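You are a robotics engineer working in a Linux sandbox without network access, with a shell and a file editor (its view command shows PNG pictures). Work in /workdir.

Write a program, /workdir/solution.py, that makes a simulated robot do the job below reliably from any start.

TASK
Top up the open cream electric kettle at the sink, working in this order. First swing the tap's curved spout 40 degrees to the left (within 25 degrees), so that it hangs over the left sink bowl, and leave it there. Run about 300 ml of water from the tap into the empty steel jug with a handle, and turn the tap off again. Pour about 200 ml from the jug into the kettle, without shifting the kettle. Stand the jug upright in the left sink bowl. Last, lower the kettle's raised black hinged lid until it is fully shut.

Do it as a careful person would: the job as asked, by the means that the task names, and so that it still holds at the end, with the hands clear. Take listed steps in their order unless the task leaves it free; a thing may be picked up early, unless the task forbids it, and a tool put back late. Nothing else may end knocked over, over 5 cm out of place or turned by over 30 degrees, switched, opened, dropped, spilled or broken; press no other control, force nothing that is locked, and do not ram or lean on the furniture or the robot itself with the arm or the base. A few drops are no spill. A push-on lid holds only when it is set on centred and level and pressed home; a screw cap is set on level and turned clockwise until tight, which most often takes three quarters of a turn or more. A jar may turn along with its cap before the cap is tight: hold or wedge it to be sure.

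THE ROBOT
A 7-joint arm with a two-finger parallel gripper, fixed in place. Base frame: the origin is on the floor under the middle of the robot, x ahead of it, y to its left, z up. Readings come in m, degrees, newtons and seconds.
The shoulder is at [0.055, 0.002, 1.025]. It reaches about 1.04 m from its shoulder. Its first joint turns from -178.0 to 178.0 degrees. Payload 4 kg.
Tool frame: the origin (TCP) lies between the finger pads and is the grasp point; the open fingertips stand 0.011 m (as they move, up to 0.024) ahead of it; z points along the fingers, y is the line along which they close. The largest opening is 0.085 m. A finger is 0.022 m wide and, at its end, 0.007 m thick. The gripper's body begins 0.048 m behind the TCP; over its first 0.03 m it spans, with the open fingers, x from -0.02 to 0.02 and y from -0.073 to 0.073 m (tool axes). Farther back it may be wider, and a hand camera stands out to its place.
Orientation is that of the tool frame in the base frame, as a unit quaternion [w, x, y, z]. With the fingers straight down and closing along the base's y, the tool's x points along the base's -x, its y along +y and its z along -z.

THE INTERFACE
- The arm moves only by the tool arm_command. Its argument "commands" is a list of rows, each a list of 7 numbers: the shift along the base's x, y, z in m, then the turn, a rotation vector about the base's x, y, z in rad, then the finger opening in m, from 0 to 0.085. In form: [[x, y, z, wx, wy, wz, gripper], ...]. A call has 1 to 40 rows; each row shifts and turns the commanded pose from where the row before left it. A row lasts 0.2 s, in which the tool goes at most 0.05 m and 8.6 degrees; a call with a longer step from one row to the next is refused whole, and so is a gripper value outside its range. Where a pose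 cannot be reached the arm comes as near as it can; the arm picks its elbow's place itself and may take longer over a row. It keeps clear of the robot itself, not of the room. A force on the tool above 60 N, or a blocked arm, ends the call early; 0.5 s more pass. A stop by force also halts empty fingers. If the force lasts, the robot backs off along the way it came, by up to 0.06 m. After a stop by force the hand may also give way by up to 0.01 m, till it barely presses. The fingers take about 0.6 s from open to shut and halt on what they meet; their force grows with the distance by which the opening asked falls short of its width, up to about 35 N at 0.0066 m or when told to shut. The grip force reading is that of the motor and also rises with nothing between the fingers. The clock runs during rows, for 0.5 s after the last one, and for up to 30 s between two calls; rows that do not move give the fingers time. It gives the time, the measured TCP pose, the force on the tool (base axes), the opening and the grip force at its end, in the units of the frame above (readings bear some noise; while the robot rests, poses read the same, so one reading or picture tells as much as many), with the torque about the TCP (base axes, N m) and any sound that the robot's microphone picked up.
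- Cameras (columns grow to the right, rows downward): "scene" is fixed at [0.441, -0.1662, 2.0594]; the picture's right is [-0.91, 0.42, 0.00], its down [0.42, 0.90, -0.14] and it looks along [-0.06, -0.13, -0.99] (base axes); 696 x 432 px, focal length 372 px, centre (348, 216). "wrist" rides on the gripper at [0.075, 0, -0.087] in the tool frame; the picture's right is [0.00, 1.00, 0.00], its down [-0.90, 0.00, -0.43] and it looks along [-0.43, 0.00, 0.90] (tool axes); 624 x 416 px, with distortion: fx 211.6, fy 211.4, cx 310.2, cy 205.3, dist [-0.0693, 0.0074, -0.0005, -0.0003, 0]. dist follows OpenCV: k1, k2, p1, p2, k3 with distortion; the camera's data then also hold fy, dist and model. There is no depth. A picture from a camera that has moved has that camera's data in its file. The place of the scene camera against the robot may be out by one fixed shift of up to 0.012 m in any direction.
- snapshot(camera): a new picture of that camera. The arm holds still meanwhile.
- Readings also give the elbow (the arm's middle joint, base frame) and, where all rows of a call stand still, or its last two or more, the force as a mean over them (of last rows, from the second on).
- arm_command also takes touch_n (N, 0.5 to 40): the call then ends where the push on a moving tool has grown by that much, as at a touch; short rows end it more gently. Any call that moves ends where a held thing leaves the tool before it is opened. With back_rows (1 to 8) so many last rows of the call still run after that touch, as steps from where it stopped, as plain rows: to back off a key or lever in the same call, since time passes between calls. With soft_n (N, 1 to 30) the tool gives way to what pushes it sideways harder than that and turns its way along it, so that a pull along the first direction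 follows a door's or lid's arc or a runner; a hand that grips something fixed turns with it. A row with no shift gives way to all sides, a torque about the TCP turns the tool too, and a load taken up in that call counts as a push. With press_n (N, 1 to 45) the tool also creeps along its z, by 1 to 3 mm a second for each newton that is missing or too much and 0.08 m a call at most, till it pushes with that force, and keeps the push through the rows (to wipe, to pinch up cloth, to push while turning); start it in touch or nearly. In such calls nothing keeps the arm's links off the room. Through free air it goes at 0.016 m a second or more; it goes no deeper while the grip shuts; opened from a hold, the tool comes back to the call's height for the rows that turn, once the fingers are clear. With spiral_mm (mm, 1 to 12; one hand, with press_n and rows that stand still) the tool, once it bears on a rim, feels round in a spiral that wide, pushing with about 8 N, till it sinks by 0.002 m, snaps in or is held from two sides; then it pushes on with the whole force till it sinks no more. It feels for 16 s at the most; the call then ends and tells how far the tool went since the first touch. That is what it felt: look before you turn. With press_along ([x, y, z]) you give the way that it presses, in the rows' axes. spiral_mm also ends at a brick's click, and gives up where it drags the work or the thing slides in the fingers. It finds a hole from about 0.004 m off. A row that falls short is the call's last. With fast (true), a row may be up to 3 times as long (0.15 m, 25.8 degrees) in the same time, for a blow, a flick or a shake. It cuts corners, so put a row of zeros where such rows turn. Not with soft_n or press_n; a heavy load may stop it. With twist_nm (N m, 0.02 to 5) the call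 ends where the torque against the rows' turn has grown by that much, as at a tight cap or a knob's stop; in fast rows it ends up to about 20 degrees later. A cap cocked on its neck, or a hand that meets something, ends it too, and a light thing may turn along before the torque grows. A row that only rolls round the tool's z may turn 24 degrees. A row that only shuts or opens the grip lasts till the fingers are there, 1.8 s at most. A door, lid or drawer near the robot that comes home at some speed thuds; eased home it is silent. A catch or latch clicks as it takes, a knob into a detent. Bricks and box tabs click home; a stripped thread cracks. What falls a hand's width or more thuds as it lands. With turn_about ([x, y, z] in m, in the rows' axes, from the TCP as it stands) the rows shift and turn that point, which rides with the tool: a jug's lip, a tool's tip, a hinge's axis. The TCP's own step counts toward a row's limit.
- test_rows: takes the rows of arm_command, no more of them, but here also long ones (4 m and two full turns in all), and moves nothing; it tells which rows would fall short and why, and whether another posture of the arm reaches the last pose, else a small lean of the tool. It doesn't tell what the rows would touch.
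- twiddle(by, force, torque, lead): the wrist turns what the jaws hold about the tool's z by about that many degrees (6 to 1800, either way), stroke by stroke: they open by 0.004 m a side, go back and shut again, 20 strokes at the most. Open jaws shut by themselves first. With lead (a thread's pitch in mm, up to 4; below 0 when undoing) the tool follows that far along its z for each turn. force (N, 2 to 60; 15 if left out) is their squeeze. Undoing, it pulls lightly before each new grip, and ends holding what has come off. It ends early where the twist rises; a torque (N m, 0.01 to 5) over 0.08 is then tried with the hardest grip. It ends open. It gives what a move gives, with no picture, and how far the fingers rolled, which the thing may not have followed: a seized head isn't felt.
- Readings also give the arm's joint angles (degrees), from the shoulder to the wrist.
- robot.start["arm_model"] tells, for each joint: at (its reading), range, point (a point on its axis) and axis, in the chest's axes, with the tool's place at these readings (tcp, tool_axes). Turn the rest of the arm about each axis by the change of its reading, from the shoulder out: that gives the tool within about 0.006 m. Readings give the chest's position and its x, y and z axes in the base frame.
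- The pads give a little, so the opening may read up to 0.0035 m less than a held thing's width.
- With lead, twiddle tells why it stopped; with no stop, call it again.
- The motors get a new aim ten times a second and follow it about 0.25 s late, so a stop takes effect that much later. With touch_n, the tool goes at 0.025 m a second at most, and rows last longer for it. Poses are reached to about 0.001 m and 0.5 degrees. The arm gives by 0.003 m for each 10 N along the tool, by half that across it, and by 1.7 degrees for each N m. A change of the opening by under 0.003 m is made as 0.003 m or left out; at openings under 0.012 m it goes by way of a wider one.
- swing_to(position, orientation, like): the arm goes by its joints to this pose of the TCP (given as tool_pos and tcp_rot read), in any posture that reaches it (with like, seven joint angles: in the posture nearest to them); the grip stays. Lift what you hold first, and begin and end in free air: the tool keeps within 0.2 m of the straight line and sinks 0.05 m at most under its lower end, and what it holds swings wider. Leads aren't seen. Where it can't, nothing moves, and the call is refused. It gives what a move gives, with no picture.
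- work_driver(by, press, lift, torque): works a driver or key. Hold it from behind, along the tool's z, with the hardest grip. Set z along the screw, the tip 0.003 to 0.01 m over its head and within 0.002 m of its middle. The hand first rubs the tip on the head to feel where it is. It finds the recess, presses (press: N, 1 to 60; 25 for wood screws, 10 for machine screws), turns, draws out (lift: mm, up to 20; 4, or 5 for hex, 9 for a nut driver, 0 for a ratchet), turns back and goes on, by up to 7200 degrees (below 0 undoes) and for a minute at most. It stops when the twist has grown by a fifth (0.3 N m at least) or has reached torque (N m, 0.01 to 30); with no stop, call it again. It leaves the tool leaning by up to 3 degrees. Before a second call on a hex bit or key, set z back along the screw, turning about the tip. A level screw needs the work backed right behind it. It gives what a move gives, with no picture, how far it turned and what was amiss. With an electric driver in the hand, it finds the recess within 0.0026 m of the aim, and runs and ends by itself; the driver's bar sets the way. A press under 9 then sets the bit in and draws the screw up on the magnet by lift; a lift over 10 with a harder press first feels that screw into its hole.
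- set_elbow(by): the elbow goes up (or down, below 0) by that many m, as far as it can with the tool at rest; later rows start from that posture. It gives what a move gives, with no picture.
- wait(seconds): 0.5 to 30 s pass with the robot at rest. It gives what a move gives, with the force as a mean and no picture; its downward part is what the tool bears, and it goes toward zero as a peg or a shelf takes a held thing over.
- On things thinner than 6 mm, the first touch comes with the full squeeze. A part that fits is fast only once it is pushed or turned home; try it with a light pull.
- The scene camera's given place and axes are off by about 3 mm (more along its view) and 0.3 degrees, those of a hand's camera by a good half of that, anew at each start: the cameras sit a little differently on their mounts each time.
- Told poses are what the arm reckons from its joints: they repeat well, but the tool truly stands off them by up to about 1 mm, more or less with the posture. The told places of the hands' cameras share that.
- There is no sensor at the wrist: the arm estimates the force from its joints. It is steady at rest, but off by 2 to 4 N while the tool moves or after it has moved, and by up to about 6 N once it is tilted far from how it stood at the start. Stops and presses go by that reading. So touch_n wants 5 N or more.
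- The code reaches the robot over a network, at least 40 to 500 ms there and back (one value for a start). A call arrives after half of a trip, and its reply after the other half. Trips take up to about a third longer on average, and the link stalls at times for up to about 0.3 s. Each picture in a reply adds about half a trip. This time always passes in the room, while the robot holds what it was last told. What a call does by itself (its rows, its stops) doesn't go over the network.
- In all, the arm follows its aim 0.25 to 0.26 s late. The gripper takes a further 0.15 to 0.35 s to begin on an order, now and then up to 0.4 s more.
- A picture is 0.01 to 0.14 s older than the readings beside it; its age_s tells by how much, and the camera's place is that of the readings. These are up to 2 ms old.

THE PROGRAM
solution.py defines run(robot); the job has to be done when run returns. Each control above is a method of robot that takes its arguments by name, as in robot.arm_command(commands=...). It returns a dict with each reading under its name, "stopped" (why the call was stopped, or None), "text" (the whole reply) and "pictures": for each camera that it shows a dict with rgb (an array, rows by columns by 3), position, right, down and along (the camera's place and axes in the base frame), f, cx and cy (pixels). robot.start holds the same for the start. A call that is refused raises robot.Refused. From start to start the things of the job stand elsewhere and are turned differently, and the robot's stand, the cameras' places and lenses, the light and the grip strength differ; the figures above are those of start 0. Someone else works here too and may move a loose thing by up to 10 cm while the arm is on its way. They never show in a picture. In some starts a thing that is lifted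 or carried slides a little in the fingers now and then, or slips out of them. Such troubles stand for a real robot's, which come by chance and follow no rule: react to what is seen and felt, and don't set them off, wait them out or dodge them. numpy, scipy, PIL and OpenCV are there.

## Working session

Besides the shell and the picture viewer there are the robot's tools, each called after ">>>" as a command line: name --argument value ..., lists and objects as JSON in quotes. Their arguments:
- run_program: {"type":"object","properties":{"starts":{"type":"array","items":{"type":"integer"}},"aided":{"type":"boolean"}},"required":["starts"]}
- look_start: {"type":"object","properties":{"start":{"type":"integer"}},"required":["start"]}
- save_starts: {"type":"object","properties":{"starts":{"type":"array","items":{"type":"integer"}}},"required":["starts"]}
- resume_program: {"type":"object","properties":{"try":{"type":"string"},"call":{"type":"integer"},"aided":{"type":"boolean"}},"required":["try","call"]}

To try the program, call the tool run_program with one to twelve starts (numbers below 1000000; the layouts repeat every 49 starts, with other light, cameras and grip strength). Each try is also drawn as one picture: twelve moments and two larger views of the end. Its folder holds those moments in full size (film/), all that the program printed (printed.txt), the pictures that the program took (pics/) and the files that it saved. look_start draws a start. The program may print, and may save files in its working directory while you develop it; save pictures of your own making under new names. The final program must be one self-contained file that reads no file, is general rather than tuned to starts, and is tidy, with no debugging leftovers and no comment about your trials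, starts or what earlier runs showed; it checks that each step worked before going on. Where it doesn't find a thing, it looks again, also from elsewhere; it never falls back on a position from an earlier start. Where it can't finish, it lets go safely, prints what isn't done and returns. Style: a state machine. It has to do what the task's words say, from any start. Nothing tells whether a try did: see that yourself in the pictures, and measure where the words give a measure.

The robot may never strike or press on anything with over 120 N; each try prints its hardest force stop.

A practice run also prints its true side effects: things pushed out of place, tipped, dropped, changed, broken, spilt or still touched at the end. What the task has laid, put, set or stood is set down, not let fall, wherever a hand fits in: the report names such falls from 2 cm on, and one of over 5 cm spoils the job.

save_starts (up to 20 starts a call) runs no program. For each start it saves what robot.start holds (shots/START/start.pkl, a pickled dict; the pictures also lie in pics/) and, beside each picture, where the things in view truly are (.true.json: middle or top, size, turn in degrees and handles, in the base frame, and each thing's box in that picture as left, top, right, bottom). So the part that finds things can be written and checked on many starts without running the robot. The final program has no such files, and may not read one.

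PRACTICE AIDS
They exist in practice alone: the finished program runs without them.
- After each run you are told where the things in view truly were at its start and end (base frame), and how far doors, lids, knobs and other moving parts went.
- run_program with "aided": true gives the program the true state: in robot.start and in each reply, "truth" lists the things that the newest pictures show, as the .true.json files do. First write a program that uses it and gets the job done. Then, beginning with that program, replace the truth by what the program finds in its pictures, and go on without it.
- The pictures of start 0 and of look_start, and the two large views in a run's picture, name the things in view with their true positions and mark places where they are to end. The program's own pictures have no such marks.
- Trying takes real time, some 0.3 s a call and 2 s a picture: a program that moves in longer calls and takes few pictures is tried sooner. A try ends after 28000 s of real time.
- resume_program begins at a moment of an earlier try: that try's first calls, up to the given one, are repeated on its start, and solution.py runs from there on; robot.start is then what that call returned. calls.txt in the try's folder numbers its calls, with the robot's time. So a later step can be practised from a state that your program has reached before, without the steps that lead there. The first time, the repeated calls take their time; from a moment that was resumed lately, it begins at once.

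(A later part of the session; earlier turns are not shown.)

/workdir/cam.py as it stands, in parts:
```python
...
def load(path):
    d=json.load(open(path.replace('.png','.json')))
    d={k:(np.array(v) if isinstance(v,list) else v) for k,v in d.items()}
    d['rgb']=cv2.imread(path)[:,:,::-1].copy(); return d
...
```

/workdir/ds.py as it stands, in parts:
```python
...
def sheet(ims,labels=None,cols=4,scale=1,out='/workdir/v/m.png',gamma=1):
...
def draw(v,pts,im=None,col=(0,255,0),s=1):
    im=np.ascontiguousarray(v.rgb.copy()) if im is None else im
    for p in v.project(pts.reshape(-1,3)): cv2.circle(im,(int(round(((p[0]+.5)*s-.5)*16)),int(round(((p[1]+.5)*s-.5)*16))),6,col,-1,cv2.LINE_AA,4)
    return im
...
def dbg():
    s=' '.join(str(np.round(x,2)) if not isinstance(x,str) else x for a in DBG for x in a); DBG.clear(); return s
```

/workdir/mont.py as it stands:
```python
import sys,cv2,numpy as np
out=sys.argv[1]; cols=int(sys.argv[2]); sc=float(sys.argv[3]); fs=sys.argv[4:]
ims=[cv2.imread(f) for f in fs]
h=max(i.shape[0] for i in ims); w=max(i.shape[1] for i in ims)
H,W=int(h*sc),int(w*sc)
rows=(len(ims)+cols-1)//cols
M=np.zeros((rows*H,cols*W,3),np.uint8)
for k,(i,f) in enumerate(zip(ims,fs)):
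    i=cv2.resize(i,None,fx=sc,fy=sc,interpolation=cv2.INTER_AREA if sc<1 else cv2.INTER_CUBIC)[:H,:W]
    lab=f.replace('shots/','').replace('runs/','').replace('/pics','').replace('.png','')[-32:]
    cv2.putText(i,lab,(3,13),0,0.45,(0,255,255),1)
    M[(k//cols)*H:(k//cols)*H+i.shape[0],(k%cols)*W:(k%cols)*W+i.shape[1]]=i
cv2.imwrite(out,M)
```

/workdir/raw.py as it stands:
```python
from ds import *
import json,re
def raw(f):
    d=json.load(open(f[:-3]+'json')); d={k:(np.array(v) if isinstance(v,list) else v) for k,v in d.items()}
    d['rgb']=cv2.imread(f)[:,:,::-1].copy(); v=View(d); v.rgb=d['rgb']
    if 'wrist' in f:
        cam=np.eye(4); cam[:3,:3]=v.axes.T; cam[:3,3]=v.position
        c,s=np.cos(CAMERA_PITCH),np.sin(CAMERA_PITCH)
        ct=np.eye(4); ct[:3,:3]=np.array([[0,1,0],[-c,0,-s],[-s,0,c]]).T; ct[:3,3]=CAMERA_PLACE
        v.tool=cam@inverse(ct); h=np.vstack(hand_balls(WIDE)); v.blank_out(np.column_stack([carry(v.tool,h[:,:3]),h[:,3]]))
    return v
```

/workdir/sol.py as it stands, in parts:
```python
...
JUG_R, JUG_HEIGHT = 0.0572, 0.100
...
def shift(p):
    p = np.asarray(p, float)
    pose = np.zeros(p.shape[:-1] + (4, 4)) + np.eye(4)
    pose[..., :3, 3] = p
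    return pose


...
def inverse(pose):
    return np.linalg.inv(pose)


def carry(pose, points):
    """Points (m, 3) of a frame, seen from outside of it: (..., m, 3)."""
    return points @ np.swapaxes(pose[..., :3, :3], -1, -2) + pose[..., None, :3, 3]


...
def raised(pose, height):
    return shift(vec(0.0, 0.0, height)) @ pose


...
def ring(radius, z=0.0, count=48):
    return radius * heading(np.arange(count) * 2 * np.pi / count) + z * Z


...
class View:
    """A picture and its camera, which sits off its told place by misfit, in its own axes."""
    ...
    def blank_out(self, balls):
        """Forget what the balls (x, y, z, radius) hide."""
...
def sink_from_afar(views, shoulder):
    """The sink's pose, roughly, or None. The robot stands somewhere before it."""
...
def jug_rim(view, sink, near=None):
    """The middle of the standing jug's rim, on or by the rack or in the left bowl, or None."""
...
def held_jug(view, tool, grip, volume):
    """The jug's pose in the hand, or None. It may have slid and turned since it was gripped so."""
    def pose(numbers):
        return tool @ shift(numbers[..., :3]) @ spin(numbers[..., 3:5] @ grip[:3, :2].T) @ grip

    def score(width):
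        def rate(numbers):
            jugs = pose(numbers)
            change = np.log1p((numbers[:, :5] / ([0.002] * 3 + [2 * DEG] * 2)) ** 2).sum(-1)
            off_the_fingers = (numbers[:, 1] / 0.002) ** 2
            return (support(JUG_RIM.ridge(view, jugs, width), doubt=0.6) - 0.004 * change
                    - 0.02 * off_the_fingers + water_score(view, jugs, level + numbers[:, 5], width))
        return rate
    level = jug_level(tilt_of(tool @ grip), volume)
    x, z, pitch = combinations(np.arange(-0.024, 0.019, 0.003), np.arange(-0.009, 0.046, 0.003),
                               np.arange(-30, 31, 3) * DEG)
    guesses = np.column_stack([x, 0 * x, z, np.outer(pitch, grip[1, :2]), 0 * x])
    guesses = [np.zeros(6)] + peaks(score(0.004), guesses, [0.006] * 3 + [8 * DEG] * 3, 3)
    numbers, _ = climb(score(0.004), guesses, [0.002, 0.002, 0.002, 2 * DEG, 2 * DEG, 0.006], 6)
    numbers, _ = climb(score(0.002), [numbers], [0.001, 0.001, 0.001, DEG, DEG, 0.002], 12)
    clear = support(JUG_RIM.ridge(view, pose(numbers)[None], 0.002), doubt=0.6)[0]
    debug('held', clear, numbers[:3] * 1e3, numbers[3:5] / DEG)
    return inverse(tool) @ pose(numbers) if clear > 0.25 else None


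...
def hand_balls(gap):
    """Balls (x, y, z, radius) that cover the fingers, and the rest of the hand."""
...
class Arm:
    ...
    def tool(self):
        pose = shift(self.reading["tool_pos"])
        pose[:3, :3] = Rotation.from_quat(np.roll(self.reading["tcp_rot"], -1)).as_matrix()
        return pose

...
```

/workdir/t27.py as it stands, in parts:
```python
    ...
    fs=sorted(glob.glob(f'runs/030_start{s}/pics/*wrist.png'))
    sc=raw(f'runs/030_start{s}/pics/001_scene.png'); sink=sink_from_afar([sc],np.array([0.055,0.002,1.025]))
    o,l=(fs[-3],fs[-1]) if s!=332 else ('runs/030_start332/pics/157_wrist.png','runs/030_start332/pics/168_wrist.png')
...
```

View /workdir/v/a.png

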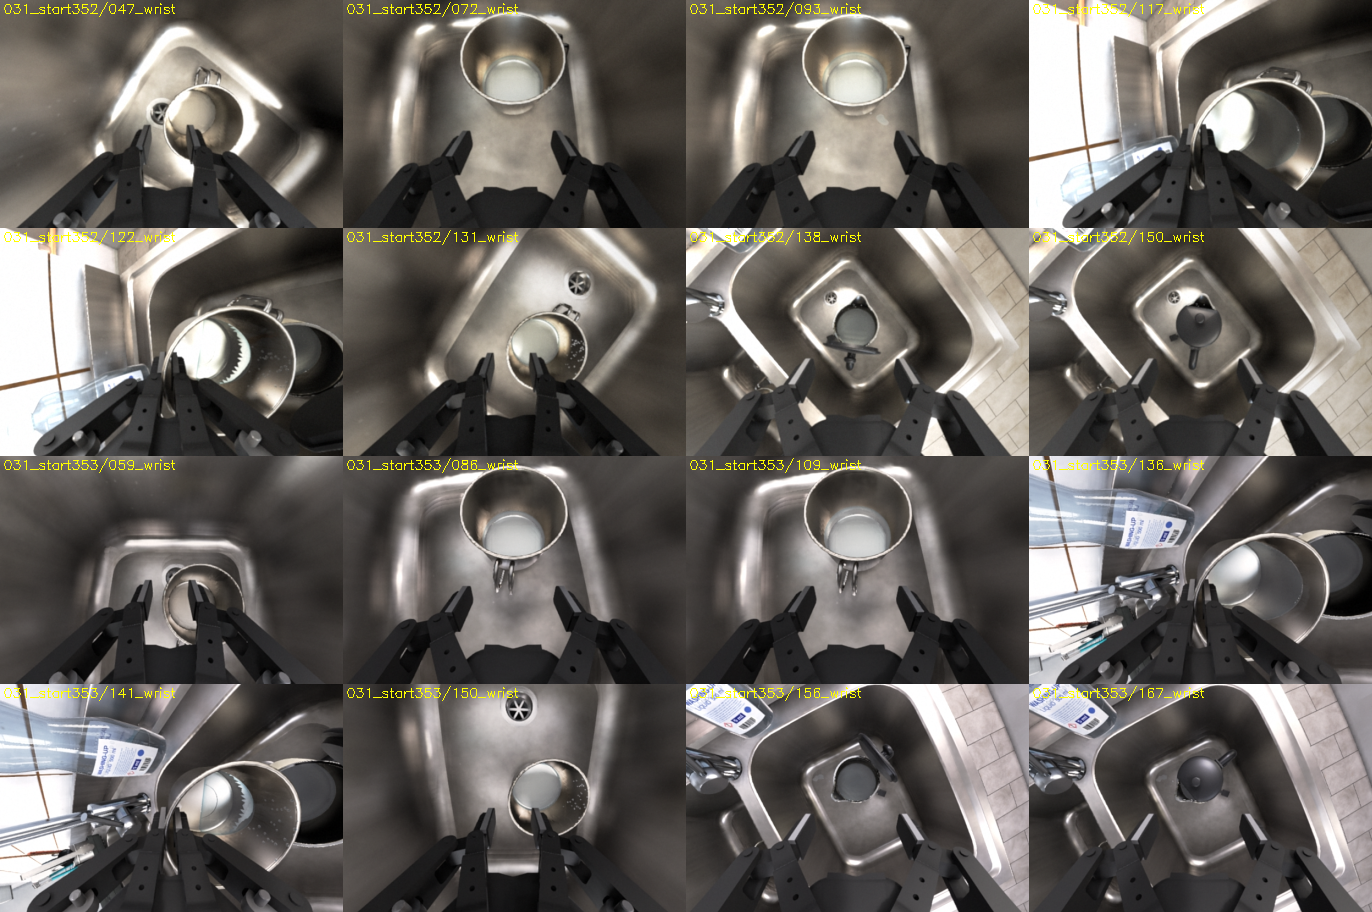

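>>> run_program --starts '[355,356,357,358,359,360,361,362,363,364,365,366]'

```text
start 355: the program ran to its end; ended at 363 s after 126 calls; force stops 0; side effects: none; picture: runs/032_start355/film.png
truly, at the start (base frame, m): tap spout middle [0.425, -0.549, 1.193], turned to 0.0 degrees (shut 0.0, open 75.0); steel jug middle [0.683, 0.0, 0.96], turned 61.0 degrees; kettle middle [0.137, -0.518, 0.743], turned -128.0 degrees; left sink bowl top [0.438, -0.276, 0.645], turned -135.0 degrees; kettle lid middle [0.124, -0.535, 0.901], turned to 81.8 degrees (shut 0.0, open 82.0)
truly, at the end (base frame, m): tap spout middle [0.485, -0.528, 1.193], turned to -39.9 degrees (shut 0.0, open 75.0); steel jug middle [0.421, -0.322, 0.695], turned -30.0 degrees; kettle middle [0.137, -0.518, 0.743], turned -128.0 degrees; left sink bowl top [0.438, -0.276, 0.645], turned -135.0 degrees; kettle lid middle [0.155, -0.496, 0.844], turned to -0.0 degrees (shut 0.0, open 82.0); spray head middle [0.491, -0.398, 1.056], turned to 10.0 degrees (shut 0.0, open 30.0); tap lever middle [0.44, -0.606, 0.967], turned to -0.0 degrees (shut 0.0, open 50.0); kettle switch middle [0.046, -0.477, 0.667], turned to 0.0 degrees (shut 0.0, open 14.0); washing-up liquid bottle middle [0.464, -0.72, 1.01], turned -129.0 degrees; bottle cap middle [0.464, -0.72, 1.13], turned -129.0 degrees
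truly, parts that move: tap spout turns from 0 (shut) to 75 (open) degrees: 0 at the start, -39.9 to 0 on the way, -39.9 at the end; kettle lid turns from 0 (shut) to 82 (open) degrees: 81.8 at the start, -0 to 81.8 on the way, -0 at the end; spray head turns from 0 (shut) to 30 (open) degrees: 10 at the start, 10 to 10 on the way, 10 at the end; tap lever turns from 0 (shut) to 50 (open) degrees: 0 at the start, 0 to 0 on the way, -0 at the end; teal tongs arm turns from -3 (shut) to 4 (open) degrees: -3 at the start, -3 to -3 on the way, -3 at the end; tongs arm turns from 0 (shut) to 20 (open) degrees: -0 at the start, -0 to -0 on the way, -0 at the end; kettle switch turns from 0 (shut) to 14 (open) degrees: 0 at the start, 0 to 0 on the way, 0 at the end
Ran about 298 ml and poured about 216 ml.
The job is done.

start 356: the program ran to its end; ended at 331 s after 124 calls; force stops 0; side effects: none; picture: runs/032_start356/film.png
truly, at the start (base frame, m): tap spout middle [0.46, -0.584, 1.193], turned to 0.0 degrees (shut 0.0, open 75.0); steel jug middle [0.803, 0.085, 0.96], turned -139.0 degrees; kettle middle [0.178, -0.658, 0.743], turned 59.0 degrees; left sink bowl top [0.474, -0.311, 0.645], turned -135.0 degrees; kettle lid middle [0.189, -0.639, 0.901], turned to 81.8 degrees (shut 0.0, open 82.0)
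truly, at the end (base frame, m): tap spout middle [0.521, -0.563, 1.193], turned to -39.9 degrees (shut 0.0, open 75.0); steel jug middle [0.51, -0.33, 0.695], turned -168.0 degrees; kettle middle [0.178, -0.658, 0.743], turned 59.0 degrees; left sink bowl top [0.474, -0.311, 0.645], turned -135.0 degrees; kettle lid middle [0.163, -0.682, 0.844], turned to -0.0 degrees (shut 0.0, open 82.0); tap lever middle [0.476, -0.641, 0.967], turned to -0.0 degrees (shut 0.0, open 50.0); washing-up liquid bottle middle [0.489, -0.765, 1.01], turned -129.0 degrees; bottle cap middle [0.489, -0.765, 1.13], turned -129.0 degrees; kettle switch middle [0.273, -0.687, 0.667], turned to 0.0 degrees (shut 0.0, open 14.0); spray head middle [0.526, -0.433, 1.056], turned to 10.0 degrees (shut 0.0, open 30.0)
truly, parts that move: tap spout turns from 0 (shut) to 75 (open) degrees: 0 at the start, -40 to 0.2 on the way, -39.9 at the end; kettle lid turns from 0 (shut) to 82 (open) degrees: 81.8 at the start, -0 to 81.8 on the way, -0 at the end; spray head turns from 0 (shut) to 30 (open) degrees: 10 at the start, 10 to 10 on the way, 10 at the end; tap lever turns from 0 (shut) to 50 (open) degrees: 0 at the start, 0 to 16.9 on the way, -0 at the end; teal tongs arm turns from -3 (shut) to 4 (open) degrees: -3 at the start, -3 to -3 on the way, -3 at the end; tongs arm turns from 0 (shut) to 20 (open) degrees: -0 at the start, -0 to -0 on the way, -0 at the end; kettle switch turns from 0 (shut) to 14 (open) degrees: 0 at the start, 0 to 0 on the way, 0 at the end
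Trying to pick up the jug: the jug has moved.
Ran about 304 ml and poured about 191 ml.
The job is done.

start 357: the program ran to its end; ended at 315 s after 116 calls; force stops 0; side effects: none; picture: runs/032_start357/film.png
truly, at the start (base frame, m): tap spout middle [0.495, -0.62, 1.193], turned to 0.0 degrees (shut 0.0, open 75.0); steel jug middle [0.816, -0.041, 0.96], turned 95.0 degrees; kettle middle [0.182, -0.659, 0.743], turned 110.0 degrees; left sink bowl top [0.509, -0.346, 0.645], turned -135.0 degrees; kettle lid middle [0.174, -0.639, 0.901], turned to 81.8 degrees (shut 0.0, open 82.0)
truly, at the end (base frame, m): tap spout middle [0.556, -0.598, 1.193], turned to -39.9 degrees (shut 0.0, open 75.0); steel jug middle [0.525, -0.386, 0.695], turned 86.0 degrees; kettle middle [0.182, -0.659, 0.743], turned 110.0 degrees; left sink bowl top [0.509, -0.346, 0.645], turned -135.0 degrees; kettle lid middle [0.191, -0.686, 0.844], turned to -0.0 degrees (shut 0.0, open 82.0); tap lever middle [0.511, -0.676, 0.967], turned to -0.0 degrees (shut 0.0, open 50.0); washing-up liquid bottle middle [0.474, -0.851, 1.01], turned -129.0 degrees; kettle switch middle [0.264, -0.603, 0.667], turned to 0.0 degrees (shut 0.0, open 14.0); bottle cap middle [0.474, -0.851, 1.13], turned -129.0 degrees; spray head middle [0.561, -0.469, 1.056], turned to 10.0 degrees (shut 0.0, open 30.0)
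truly, parts that move: tap spout turns from 0 (shut) to 75 (open) degrees: 0 at the start, -40 to 0.1 on the way, -39.9 at the end; kettle lid turns from 0 (shut) to 82 (open) degrees: 81.8 at the start, -0 to 81.8 on the way, -0 at the end; spray head turns from 0 (shut) to 30 (open) degrees: 10 at the start, 10 to 10 on the way, 10 at the end; teal tongs arm turns from -3 (shut) to 4 (open) degrees: -3 at the start, -3 to -3 on the way, -3 at the end; tongs arm turns from 0 (shut) to 20 (open) degrees: -0 at the start, -0 to -0 on the way, -0 at the end; tap lever turns from 0 (shut) to 50 (open) degrees: 0 at the start, 0 to 16.5 on the way, -0 at the end; kettle switch turns from 0 (shut) to 14 (open) degrees: 0 at the start, 0 to 0 on the way, 0 at the end
Ran about 295 ml and poured about 193 ml.
The job is done.

start 358: the program ran to its end; ended at 352 s after 124 calls; force stops 0; side effects: none; picture: runs/032_start358/film.png
truly, at the start (base frame, m): tap spout middle [0.46, -0.584, 1.193], turned to 0.0 degrees (shut 0.0, open 75.0); steel jug middle [0.865, 0.063, 0.96], turned -16.0 degrees; kettle middle [0.228, -0.593, 0.743], turned -68.0 degrees; left sink bowl top [0.474, -0.311, 0.645], turned -135.0 degrees; kettle lid middle [0.237, -0.613, 0.901], turned to 81.8 degrees (shut 0.0, open 82.0)
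truly, at the end (base frame, m): tap spout middle [0.52, -0.563, 1.193], turned to -39.7 degrees (shut 0.0, open 75.0); steel jug middle [0.476, -0.326, 0.695], turned -28.0 degrees; kettle middle [0.228, -0.593, 0.743], turned -68.0 degrees; kettle lid middle [0.218, -0.567, 0.844], turned to -0.0 degrees (shut 0.0, open 82.0); tap lever middle [0.476, -0.641, 0.967], turned to -0.0 degrees (shut 0.0, open 50.0); spray head middle [0.525, -0.433, 1.056], turned to 9.9 degrees (shut 0.0, open 30.0); washing-up liquid bottle middle [0.5, -0.754, 1.01], turned -129.0 degrees; kettle switch middle [0.148, -0.652, 0.667], turned to 0.0 degrees (shut 0.0, open 14.0); bottle cap middle [0.5, -0.754, 1.13], turned -129.0 degrees
truly, parts that move: tap spout turns from 0 (shut) to 75 (open) degrees: 0 at the start, -39.7 to 0.2 on the way, -39.7 at the end; kettle lid turns from 0 (shut) to 82 (open) degrees: 81.8 at the start, -0 to 81.8 on the way, -0 at the end; spray head turns from 0 (shut) to 30 (open) degrees: 10 at the start, 9.9 to 10 on the way, 9.9 at the end; teal tongs arm turns from -3 (shut) to 4 (open) degrees: -3 at the start, -3 to -3 on the way, -3 at the end; tongs arm turns from 0 (shut) to 20 (open) degrees: -0 at the start, -0 to -0 on the way, -0 at the end; tap lever turns from 0 (shut) to 50 (open) degrees: 0 at the start, 0 to 16.6 on the way, -0 at the end; kettle switch turns from 0 (shut) to 14 (open) degrees: 0 at the start, 0 to 0 on the way, 0 at the end
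Ran about 307 ml and poured about 203 ml.
The job is done.

start 359: the program ran to its end; ended at 294 s after 117 calls; force stops 0; side effects: none; picture: runs/032_start359/film.png
truly, at the start (base frame, m): tap spout middle [0.425, -0.549, 1.193], turned to 0.0 degrees (shut 0.0, open 75.0); steel jug middle [0.815, 0.092, 0.96], turned 84.0 degrees; kettle middle [0.095, -0.531, 0.743], turned 87.0 degrees; left sink bowl top [0.438, -0.276, 0.645], turned -135.0 degrees; kettle lid middle [0.096, -0.51, 0.901], turned to 81.8 degrees (shut 0.0, open 82.0)
truly, at the end (base frame, m): tap spout middle [0.486, -0.528, 1.193], turned to -40.6 degrees (shut 0.0, open 75.0); steel jug middle [0.455, -0.314, 0.695], turned 77.0 degrees; kettle middle [0.095, -0.531, 0.743], turned 87.0 degrees; left sink bowl top [0.438, -0.276, 0.645], turned -135.0 degrees; kettle lid middle [0.093, -0.559, 0.844], turned to -0.0 degrees (shut 0.0, open 82.0); tap lever middle [0.44, -0.606, 0.967], turned to -0.0 degrees (shut 0.0, open 50.0); kettle switch middle [0.193, -0.513, 0.667], turned to 0.0 degrees (shut 0.0, open 14.0); spray head middle [0.493, -0.398, 1.056], turned to 10.0 degrees (shut 0.0, open 30.0); washing-up liquid bottle middle [0.459, -0.725, 1.01], turned -129.0 degrees; bottle cap middle [0.459, -0.725, 1.13], turned -129.0 degrees
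truly, parts that move: tap spout turns from 0 (shut) to 75 (open) degrees: 0 at the start, -40.6 to 0 on the way, -40.6 at the end; kettle lid turns from 0 (shut) to 82 (open) degrees: 81.8 at the start, -0 to 81.8 on the way, -0 at the end; spray head turns from 0 (shut) to 30 (open) degrees: 10 at the start, 10 to 10 on the way, 10 at the end; tap lever turns from 0 (shut) to 50 (open) degrees: 0 at the start, 0 to 17.3 on the way, -0 at the end; teal tongs arm turns from -3 (shut) to 4 (open) degrees: -3 at the start, -3 to -3 on the way, -3 at the end; tongs arm turns from 0 (shut) to 20 (open) degrees: -0 at the start, -0 to -0 on the way, -0 at the end; kettle switch turns from 0 (shut) to 14 (open) degrees: 0 at the start, 0 to 0 on the way, 0 at the end
Ran about 296 ml and poured about 193 ml.
The job is done.

start 360: the program ran to its end; ended at 317 s after 117 calls; force stops 0; side effects: none; picture: runs/032_start360/film.png
truly, at the start (base frame, m): tap spout middle [0.425, -0.62, 1.193], turned to 0.0 degrees (shut 0.0, open 75.0); steel jug middle [0.773, -0.012, 0.96], turned -103.0 degrees; kettle middle [0.057, -0.649, 0.743], turned 120.0 degrees; left sink bowl top [0.438, -0.346, 0.645], turned -135.0 degrees; kettle lid middle [0.045, -0.63, 0.901], turned to 81.8 degrees (shut 0.0, open 82.0)
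truly, at the end (base frame, m): tap spout middle [0.486, -0.598, 1.193], turned to -40.0 degrees (shut 0.0, open 75.0); steel jug middle [0.477, -0.367, 0.695], turned 177.0 degrees; kettle middle [0.057, -0.649, 0.743], turned 120.0 degrees; left sink bowl top [0.438, -0.346, 0.645], turned -135.0 degrees; kettle lid middle [0.07, -0.673, 0.844], turned to -0.0 degrees (shut 0.0, open 82.0); kettle switch middle [0.129, -0.58, 0.667], turned to 0.0 degrees (shut 0.0, open 14.0); tap lever middle [0.44, -0.676, 0.967], turned to -0.0 degrees (shut 0.0, open 50.0); washing-up liquid bottle middle [0.459, -0.795, 1.01], turned -129.0 degrees; bottle cap middle [0.459, -0.795, 1.13], turned -129.0 degrees; spray head middle [0.491, -0.469, 1.056], turned to 10.0 degrees (shut 0.0, open 30.0)
truly, parts that move: tap spout turns from 0 (shut) to 75 (open) degrees: 0 at the start, -40 to 0 on the way, -40 at the end; kettle lid turns from 0 (shut) to 82 (open) degrees: 81.8 at the start, -0 to 81.8 on the way, -0 at the end; spray head turns from 0 (shut) to 30 (open) degrees: 10 at the start, 10 to 10 on the way, 10 at the end; tap lever turns from 0 (shut) to 50 (open) degrees: 0 at the start, 0 to 0 on the way, -0 at the end; teal tongs arm turns from -3 (shut) to 4 (open) degrees: -3 at the start, -3 to -3 on the way, -3 at the end; tongs arm turns from 0 (shut) to 20 (open) degrees: -0 at the start, -0 to -0 on the way, -0 at the end; kettle switch turns from 0 (shut) to 14 (open) degrees: 0 at the start, 0 to 0 on the way, 0 at the end
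Ran about 298 ml and poured about 193 ml.
The job is done.

start 361: the program ran to its end; ended at 372 s after 140 calls; force stops 0; side effects: none; picture: runs/032_start361/film.png
truly, at the start (base frame, m): tap spout middle [0.46, -0.584, 1.193], turned to 0.0 degrees (shut 0.0, open 75.0); steel jug middle [0.874, 0.018, 0.96], turned 32.0 degrees; kettle middle [0.257, -0.654, 0.743], turned 132.0 degrees; left sink bowl top [0.474, -0.311, 0.645], turned -135.0 degrees; kettle lid middle [0.242, -0.638, 0.901], turned to 81.8 degrees (shut 0.0, open 82.0)
truly, at the end (base frame, m): tap spout middle [0.521, -0.563, 1.193], turned to -40.1 degrees (shut 0.0, open 75.0); steel jug middle [0.483, -0.343, 0.695], turned 47.0 degrees; kettle middle [0.257, -0.654, 0.743], turned 132.0 degrees; left sink bowl top [0.474, -0.311, 0.645], turned -135.0 degrees; kettle lid middle [0.276, -0.675, 0.844], turned to -0.0 degrees (shut 0.0, open 82.0); tap lever middle [0.476, -0.641, 0.967], turned to -0.0 degrees (shut 0.0, open 50.0); washing-up liquid bottle middle [0.495, -0.759, 1.01], turned -129.0 degrees; bottle cap middle [0.495, -0.759, 1.13], turned -129.0 degrees; spray head middle [0.527, -0.433, 1.056], turned to 10.0 degrees (shut 0.0, open 30.0); kettle switch middle [0.313, -0.571, 0.667], turned to 0.0 degrees (shut 0.0, open 14.0)
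truly, parts that move: tap spout turns from 0 (shut) to 75 (open) degrees: 0 at the start, -40.2 to 0 on the way, -40.1 at the end; kettle lid turns from 0 (shut) to 82 (open) degrees: 81.8 at the start, -0 to 81.8 on the way, -0 at the end; spray head turns from 0 (shut) to 30 (open) degrees: 10 at the start, 10 to 10 on the way, 10 at the end; tap lever turns from 0 (shut) to 50 (open) degrees: 0 at the start, 0 to 16.6 on the way, -0 at the end; teal tongs arm turns from -3 (shut) to 4 (open) degrees: -3 at the start, -3 to -3 on the way, -3 at the end; tongs arm turns from 0 (shut) to 20 (open) degrees: -0 at the start, -0 to -0 on the way, -0 at the end; kettle switch turns from 0 (shut) to 14 (open) degrees: 0 at the start, 0 to 0 on the way, 0 at the end
Trying to take the full jug: the jug does not show in the fingers.
Ran about 295 ml and poured about 197 ml.
The job is done.

start 362: the program ran to its end; ended at 370 s after 142 calls; force stops 0; side effects: none; picture: runs/032_start362/film.png
truly, at the start (base frame, m): tap spout middle [0.46, -0.584, 1.193], turned to 0.0 degrees (shut 0.0, open 75.0); steel jug middle [0.66, -0.086, 0.96], turned 162.0 degrees; kettle middle [0.118, -0.603, 0.743], turned -49.0 degrees; left sink bowl top [0.474, -0.311, 0.645], turned -135.0 degrees; kettle lid middle [0.132, -0.619, 0.901], turned to 81.8 degrees (shut 0.0, open 82.0)
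truly, at the end (base frame, m): tap spout middle [0.521, -0.563, 1.193], turned to -40.2 degrees (shut 0.0, open 75.0); steel jug middle [0.504, -0.346, 0.695], turned 122.0 degrees; kettle middle [0.118, -0.603, 0.743], turned -49.0 degrees; left sink bowl top [0.474, -0.311, 0.645], turned -135.0 degrees; kettle lid middle [0.1, -0.581, 0.844], turned to -0.0 degrees (shut 0.0, open 82.0); kettle switch middle [0.061, -0.685, 0.667], turned to 0.0 degrees (shut 0.0, open 14.0); tap lever middle [0.476, -0.641, 0.967], turned to -0.0 degrees (shut 0.0, open 50.0); spray head middle [0.527, -0.434, 1.056], turned to 10.0 degrees (shut 0.0, open 30.0)
truly, parts that move: tap spout turns from 0 (shut) to 75 (open) degrees: 0 at the start, -40.2 to 0 on the way, -40.2 at the end; kettle lid turns from 0 (shut) to 82 (open) degrees: 81.8 at the start, -0 to 81.8 on the way, -0 at the end; spray head turns from 0 (shut) to 30 (open) degrees: 10 at the start, 10 to 10 on the way, 10 at the end; teal tongs arm turns from -3 (shut) to 4 (open) degrees: -3 at the start, -3 to -3 on the way, -3 at the end; tap lever turns from 0 (shut) to 50 (open) degrees: 0 at the start, 0 to 16.9 on the way, -0 at the end; tongs arm turns from 0 (shut) to 20 (open) degrees: -0 at the start, -0 to -0 on the way, -0 at the end; kettle switch turns from 0 (shut) to 14 (open) degrees: 0 at the start, 0 to 0 on the way, 0 at the end
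Trying to carry the jug to the kettle: the jug does not show in the fingers.
Ran about 290 ml and poured about 189 ml.
The job is done.

start 363: the program ran to its end; ended at 386 s after 152 calls; force stops 0; side effects: none; picture: runs/032_start363/film.png
truly, at the start (base frame, m): tap spout middle [0.389, -0.584, 1.193], turned to 0.0 degrees (shut 0.0, open 75.0); steel jug middle [0.678, -0.059, 0.96], turned 155.0 degrees; kettle middle [0.155, -0.674, 0.743], turned 116.0 degrees; left sink bowl top [0.403, -0.311, 0.645], turned -135.0 degrees; kettle lid middle [0.145, -0.655, 0.901], turned to 81.8 degrees (shut 0.0, open 82.0); drain tray middle [0.742, -0.124, 0.923], turned -130.0 degrees
truly, at the end (base frame, m): tap spout middle [0.45, -0.563, 1.193], turned to -40.1 degrees (shut 0.0, open 75.0); steel jug middle [0.435, -0.338, 0.695], turned 155.0 degrees; kettle middle [0.155, -0.674, 0.743], turned 115.0 degrees; left sink bowl top [0.403, -0.311, 0.645], turned -135.0 degrees; kettle lid middle [0.166, -0.7, 0.844], turned to -0.0 degrees (shut 0.0, open 82.0); tap lever middle [0.405, -0.641, 0.967], turned to -0.0 degrees (shut 0.0, open 50.0); washing-up liquid bottle middle [0.378, -0.806, 1.01], turned -129.0 degrees; bottle cap middle [0.378, -0.806, 1.13], turned -129.0 degrees; spray head middle [0.456, -0.433, 1.056], turned to 10.0 degrees (shut 0.0, open 30.0); kettle switch middle [0.232, -0.611, 0.667], turned to 0.0 degrees (shut 0.0, open 14.0)
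truly, parts that move: tap spout turns from 0 (shut) to 75 (open) degrees: 0 at the start, -40.1 to 0 on the way, -40.1 at the end; kettle lid turns from 0 (shut) to 82 (open) degrees: 81.8 at the start, -0 to 81.8 on the way, -0 at the end; spray head turns from 0 (shut) to 30 (open) degrees: 10 at the start, 10 to 10 on the way, 10 at the end; teal tongs arm turns from -3 (shut) to 4 (open) degrees: -3 at the start, -3 to -3 on the way, -3 at the end; tongs arm turns from 0 (shut) to 20 (open) degrees: -0 at the start, -0 to -0 on the way, -0 at the end; tap lever turns from 0 (shut) to 50 (open) degrees: 0 at the start, 0 to 16.3 on the way, -0 at the end; kettle switch turns from 0 (shut) to 14 (open) degrees: 0 at the start, 0 to 0 on the way, 0 at the end
Trying to take the full jug: the jug gives way in the fingers.
Ran about 290 ml and poured about 193 ml.
The job is done.

start 364: the program ran to its end; ended at 335 s after 121 calls; force stops 0; side effects: none; picture: runs/032_start364/film.png
truly, at the start (base frame, m): tap spout middle [0.495, -0.62, 1.193], turned to 0.0 degrees (shut 0.0, open 75.0); steel jug middle [0.697, -0.148, 0.96], turned 171.0 degrees; kettle middle [0.235, -0.571, 0.743], turned 156.0 degrees; left sink bowl top [0.509, -0.346, 0.645], turned -135.0 degrees; kettle lid middle [0.215, -0.563, 0.901], turned to 82.0 degrees (shut 0.0, open 82.0)
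truly, at the end (base frame, m): tap spout middle [0.556, -0.598, 1.193], turned to -40.0 degrees (shut 0.0, open 75.0); steel jug middle [0.548, -0.368, 0.695], turned 170.0 degrees; kettle middle [0.235, -0.571, 0.743], turned 156.0 degrees; left sink bowl top [0.509, -0.346, 0.645], turned -135.0 degrees; kettle lid middle [0.26, -0.583, 0.844], turned to -0.0 degrees (shut 0.0, open 82.0); tap lever middle [0.511, -0.676, 0.967], turned to -0.0 degrees (shut 0.0, open 50.0); spray head middle [0.561, -0.469, 1.056], turned to 10.0 degrees (shut 0.0, open 30.0); kettle switch middle [0.252, -0.473, 0.667], turned to 0.0 degrees (shut 0.0, open 14.0); washing-up liquid bottle middle [0.489, -0.837, 1.01], turned -129.0 degrees; bottle cap middle [0.489, -0.837, 1.13], turned -129.0 degrees
truly, parts that move: tap spout turns from 0 (shut) to 75 (open) degrees: 0 at the start, -40 to 0 on the way, -40 at the end; kettle lid turns from 0 (shut) to 82 (open) degrees: 82 at the start, -0 to 82 on the way, -0 at the end; spray head turns from 0 (shut) to 30 (open) degrees: 10 at the start, 10 to 10 on the way, 10 at the end; teal tongs arm turns from -3 (shut) to 4 (open) degrees: -3 at the start, -3 to -3 on the way, -3 at the end; tongs arm turns from 0 (shut) to 20 (open) degrees: -0 at the start, -0 to -0 on the way, -0 at the end; tap lever turns from 0 (shut) to 50 (open) degrees: 0 at the start, 0 to 16.7 on the way, -0 at the end; kettle switch turns from 0 (shut) to 14 (open) degrees: 0 at the start, 0 to 0 on the way, 0 at the end
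Trying to pour into the kettle: the controller broke the call off; the robot may have moved.
Ran about 313 ml and poured about 199 ml.
The job is done.

start 365: the program ran to its end; ended at 324 s after 127 calls; force stops 0; side effects: none; picture: runs/032_start365/film.png
truly, at the start (base frame, m): tap spout middle [0.389, -0.584, 1.193], turned to 0.0 degrees (shut 0.0, open 75.0); steel jug middle [0.739, 0.009, 0.96], turned -132.0 degrees; kettle middle [0.215, -0.698, 0.743], turned 61.0 degrees; left sink bowl top [0.403, -0.311, 0.645], turned -135.0 degrees; kettle lid middle [0.225, -0.679, 0.901], turned to 81.8 degrees (shut 0.0, open 82.0); drain tray middle [0.785, -0.083, 0.923], turned -130.0 degrees; pastry brush middle [0.825, -0.179, 0.924], turned -52.0 degrees; teal tongs arm middle [0.752, -0.287, 1.048], turned to -3.0 degrees (shut -3.0, open 4.0); teal tongs middle [0.773, -0.291, 1.043], turned 158.0 degrees; melon baller middle [0.814, -0.273, 0.987], turned -112.0 degrees; serving spoon middle [0.834, -0.269, 1.012], turned -120.0 degrees; tongs arm middle [0.779, -0.324, 1.064], turned to -0.0 degrees (shut 0.0, open 20.0); nylon ladle middle [0.795, -0.319, 0.992], turned -55.0 degrees; enamel pot middle [0.915, -0.148, 0.966], turned -135.0 degrees; utensil pot middle [0.823, -0.302, 0.969], turned -136.0 degrees; steel tongs middle [0.748, -0.361, 1.056], turned -130.0 degrees
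truly, at the end (base frame, m): tap spout middle [0.45, -0.563, 1.193], turned to -39.9 degrees (shut 0.0, open 75.0); steel jug middle [0.444, -0.328, 0.695], turned -170.0 degrees; kettle middle [0.215, -0.698, 0.743], turned 61.0 degrees; left sink bowl top [0.403, -0.311, 0.645], turned -135.0 degrees; kettle lid middle [0.202, -0.723, 0.844], turned to -0.0 degrees (shut 0.0, open 82.0); tap lever middle [0.405, -0.641, 0.967], turned to -0.0 degrees (shut 0.0, open 50.0); washing-up liquid bottle middle [0.419, -0.765, 1.01], turned -129.0 degrees; bottle cap middle [0.419, -0.765, 1.13], turned -129.0 degrees; spray head middle [0.455, -0.433, 1.056], turned to 9.9 degrees (shut 0.0, open 30.0); kettle switch middle [0.312, -0.724, 0.667], turned to 0.0 degrees (shut 0.0, open 14.0)
truly, parts that move: tap spout turns from 0 (shut) to 75 (open) degrees: 0 at the start, -40 to 0 on the way, -39.9 at the end; kettle lid turns from 0 (shut) to 82 (open) degrees: 81.8 at the start, -0 to 81.8 on the way, -0 at the end; teal tongs arm turns from -3 (shut) to 4 (open) degrees: -3 at the start, -3 to -3 on the way, -3 at the end; tongs arm turns from 0 (shut) to 20 (open) degrees: -0 at the start, -0 to -0 on the way, -0 at the end; spray head turns from 0 (shut) to 30 (open) degrees: 10 at the start, 9.9 to 10 on the way, 9.9 at the end; tap lever turns from 0 (shut) to 50 (open) degrees: 0 at the start, 0 to 16.2 on the way, -0 at the end; kettle switch turns from 0 (shut) to 14 (open) degrees: 0 at the start, 0 to 0 on the way, 0 at the end
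Ran about 290 ml and poured about 203 ml.
The job is done.

start 366: the program ran to its end; ended at 408 s after 153 calls; force stops 0; side effects: none; picture: runs/032_start366/film.png
truly, at the start (base frame, m): tap spout middle [0.425, -0.62, 1.193], turned to 0.0 degrees (shut 0.0, open 75.0); steel jug middle [0.812, -0.027, 0.96], turned 121.0 degrees; kettle middle [0.246, -0.717, 0.743], turned 41.0 degrees; left sink bowl top [0.438, -0.346, 0.645], turned -135.0 degrees; kettle lid middle [0.262, -0.703, 0.901], turned to 81.8 degrees (shut 0.0, open 82.0)
truly, at the end (base frame, m): tap spout middle [0.486, -0.598, 1.193], turned to -40.1 degrees (shut 0.0, open 75.0); steel jug middle [0.436, -0.365, 0.695], turned -11.0 degrees; kettle middle [0.246, -0.717, 0.743], turned 41.0 degrees; left sink bowl top [0.438, -0.346, 0.645], turned -135.0 degrees; kettle lid middle [0.224, -0.736, 0.844], turned to -0.0 degrees (shut 0.0, open 82.0); tap lever middle [0.44, -0.676, 0.967], turned to -0.0 degrees (shut 0.0, open 50.0); washing-up liquid bottle middle [0.449, -0.805, 1.01], turned -129.0 degrees; bottle cap middle [0.449, -0.805, 1.13], turned -129.0 degrees; spray head middle [0.491, -0.469, 1.056], turned to 9.9 degrees (shut 0.0, open 30.0); kettle switch middle [0.327, -0.774, 0.667], turned to 0.0 degrees (shut 0.0, open 14.0)
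truly, parts that move: tap spout turns from 0 (shut) to 75 (open) degrees: 0 at the start, -40.1 to 0 on the way, -40.1 at the end; kettle lid turns from 0 (shut) to 82 (open) degrees: 81.8 at the start, -0 to 81.8 on the way, -0 at the end; spray head turns from 0 (shut) to 30 (open) degrees: 10 at the start, 9.9 to 10 on the way, 9.9 at the end; tap lever turns from 0 (shut) to 50 (open) degrees: 0 at the start, 0 to 16.4 on the way, -0 at the end; teal tongs arm turns from -3 (shut) to 4 (open) degrees: -3 at the start, -3 to -3 on the way, -3 at the end; tongs arm turns from 0 (shut) to 20 (open) degrees: -0 at the start, -0 to -0 on the way, -0 at the end; kettle switch turns from 0 (shut) to 14 (open) degrees: 0 at the start, 0 to 0 on the way, 0 at the end
Trying to take the full jug: the jug gives way in the fingers.
Ran about 301 ml and poured about 204 ml.
The job is done.
```

```bash
cd /workdir && for s in 364 361 362; do ls runs/032_start$s/pics/*.png | xargs -n1 basename | sed 's/.png//' | tr '\n' ' '; echo; done; sed -n 78,125p runs/032_start364/calls.txt | tr '\n' ';'; cat runs/032_start364/printed.txt
```

```text
000_scene 000_wrist 001_scene 006_wrist 010_wrist 026_wrist 030_wrist 035_wrist 038_wrist 041_wrist 047_wrist 059_scene 072_wrist 082_scene 094_wrist 097_wrist 103_wrist 108_wrist 110_wrist 113_wrist 115_wrist 117_wrist 123_wrist 128_wrist 137_wrist 141_wrist 145_wrist 154_wrist 
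000_scene 000_wrist 001_scene 005_wrist 009_wrist 025_wrist 029_wrist 034_wrist 037_wrist 040_wrist 046_wrist 057_scene 069_wrist 078_scene 091_wrist 096_wrist 104_wrist 108_wrist 111_wrist 116_wrist 123_wrist 130_wrist 135_wrist 137_wrist 140_wrist 142_wrist 144_wrist 149_wrist 153_wrist 158_wrist 163_wrist 166_wrist 174_wrist 
000_scene 000_wrist 001_scene 005_wrist 009_wrist 024_wrist 028_wrist 033_wrist 036_wrist 039_wrist 045_wrist 057_scene 070_wrist 078_scene 090_wrist 094_wrist 101_wrist 106_wrist 108_wrist 111_wrist 113_wrist 117_wrist 123_wrist 127_wrist 133_wrist 138_wrist 140_wrist 143_wrist 145_wrist 147_wrist 152_wrist 155_wrist 161_wrist 165_wrist 169_wrist 177_wrist 
78 206.4 s snapshot;79 210.6 s arm_command;80 212.2 s arm_command;81 213.8 s arm_command;82 213.9 s snapshot;83 219.8 s arm_command;84 219.9 s snapshot;85 227.3 s arm_command;86 227.4 s snapshot;87 233.4 s arm_command;88 233.5 s snapshot;89 237.9 s arm_command;90 238.0 s snapshot;91 249.4 s arm_command;92 258.3 s arm_command;93 258.4 s snapshot;94 261.1 s arm_command;95 263.2 s arm_command;96 265.0 s arm_command;97 266.9 s arm_command;98 267.0 s snapshot;99 269.4 s arm_command;100 272.4 s arm_command;101 276.9 s swing_to;102 280.4 s swing_to;103 284.5 s swing_to;104 287.2 s arm_command;105 287.4 s snapshot;106 290.6 s arm_command;107 295.2 s swing_to;108 299.8 s swing_to;109 299.9 s snapshot;110 303.4 s arm_command;111 307.8 s swing_to;112 308.0 s snapshot;113 317.6 s arm_command;114 319.8 s arm_command;115 322.6 s arm_command;116 326.0 s arm_command;117 328.1 s arm_command;118 330.1 s arm_command;119 334.4 s swing_to;120 334.6 s snapshot;Trying to pour into the kettle: the controller broke the call off; the robot may have moved.
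Ran about 313 ml and poured about 199 ml.
The job is done.
```

```bash
cd /workdir && A=runs/032_start364/pics; B=runs/032_start361/pics; C=runs/032_start362/pics; python3 mont.py v/a.png 4 0.55 $A/094_wrist.png $A/117_wrist.png $A/123_wrist.png $A/137_wrist.png $B/104_wrist.png $B/108_wrist.png $B/111_wrist.png $B/116_wrist.png $C/106_wrist.png $C/108_wrist.png $C/111_wrist.png $C/113_wrist.png $C/117_wrist.png $C/123_wrist.png $C/147_wrist.png $C/152_wrist.png
```

```text
(no output)
```

View /workdir/v/a.png

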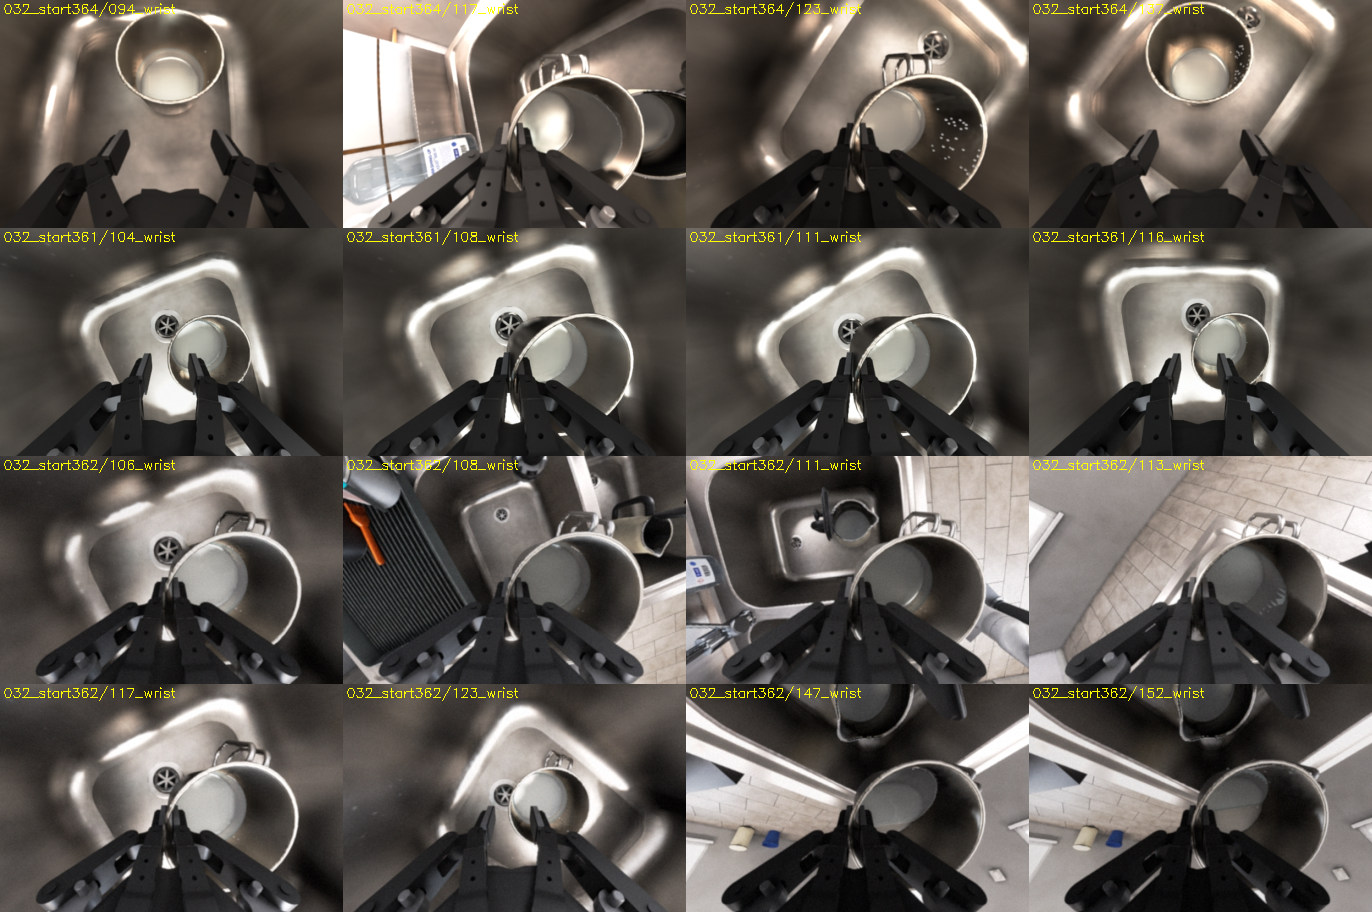

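```bash
cd /workdir && export OMP_NUM_THREADS=1 OPENBLAS_NUM_THREADS=1 && grep -n "" runs/032_start360/calls.txt | sed -n 84,100p | cut -d: -f2 | tr '\n' ';'; echo; cat > t30.py <<'E'
from raw import *
import inspect
exec(inspect.getsource(sol.held_jug).replace('clear > 0.25','clear > -9'),sol.__dict__)
def rawh(f):
    v=raw(f); d=json.load(open(f[:-3]+'json')); d={k:(np.array(x) if isinstance(x,list) else x) for k,x in d.items()}; d['rgb']=v.rgb
    w=View(d); w.rgb=v.rgb; w.tool=v.tool; h=np.vstack(hand_balls(0.007)); return w.blank_out(np.column_stack([carry(w.tool,h[:,:3]),h[:,3]]))
ims=[];L=[]
for s,a,bs in ((361,'104',['108','111']),(362,'101',['106','108','111','113','117'])):
    P=f'runs/032_start{s}/pics/'; sink=sink_from_afar([raw(P+'001_scene.png')],np.array([0.055,0.002,1.025]))
    v=rawh(P+a+'_wrist.png'); rim=jug_rim(v,sink); w=rawh(P+bs[0]+'_wrist.png')
    grip=inverse(raised(w.tool,-0.03))@shift(rim); dbg()
    for b in bs:
        w=rawh(P+b+'_wrist.png'); g=sol.held_jug(w,w.tool,grip,300); print(s,b,dbg())
        ims.append(draw(w,carry(w.tool@g,ring(JUG_R)))[80:416,200:624]); L.append(f'{s} {b}')
sheet(ims,L,cols=3)
E
python3 t30.py
```

```text
84 228.9 s arm_command;85 229.2 s snapshot;86 236.6 s arm_command;87 236.8 s snapshot;88 241.1 s arm_command;89 241.3 s snapshot;90 248.3 s arm_command;91 249.6 s arm_command;92 252.3 s wait;93 252.5 s snapshot;94 257.4 s arm_command;95 266.2 s arm_command;96 266.5 s snapshot;97 269.3 s arm_command;98 271.6 s arm_command;99 273.4 s arm_command;100 275.3 s arm_command;
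361 108 held 0.47 [-4.26 -0.07  4.39] [-0.11 -7.19]
361 111 held 0.48 [-4.26  0.05  4.46] [-0.19 -7.43]
362 106 held 0.49 [-0.05 -0.81  0.87] [0.87 0.51]
362 108 held 0.41 [-1.07 -0.5   2.99] [-0.09  1.59]
362 111 held 0.39 [-0.54 -0.86  0.9 ] [0.11 0.19]
362 113 held 0.18 [-0.04 -0.93  0.17] [ 2.1  -0.39]
362 117 held 0.48 [-1.58 -0.77  2.23] [-0.4  -0.34]
```

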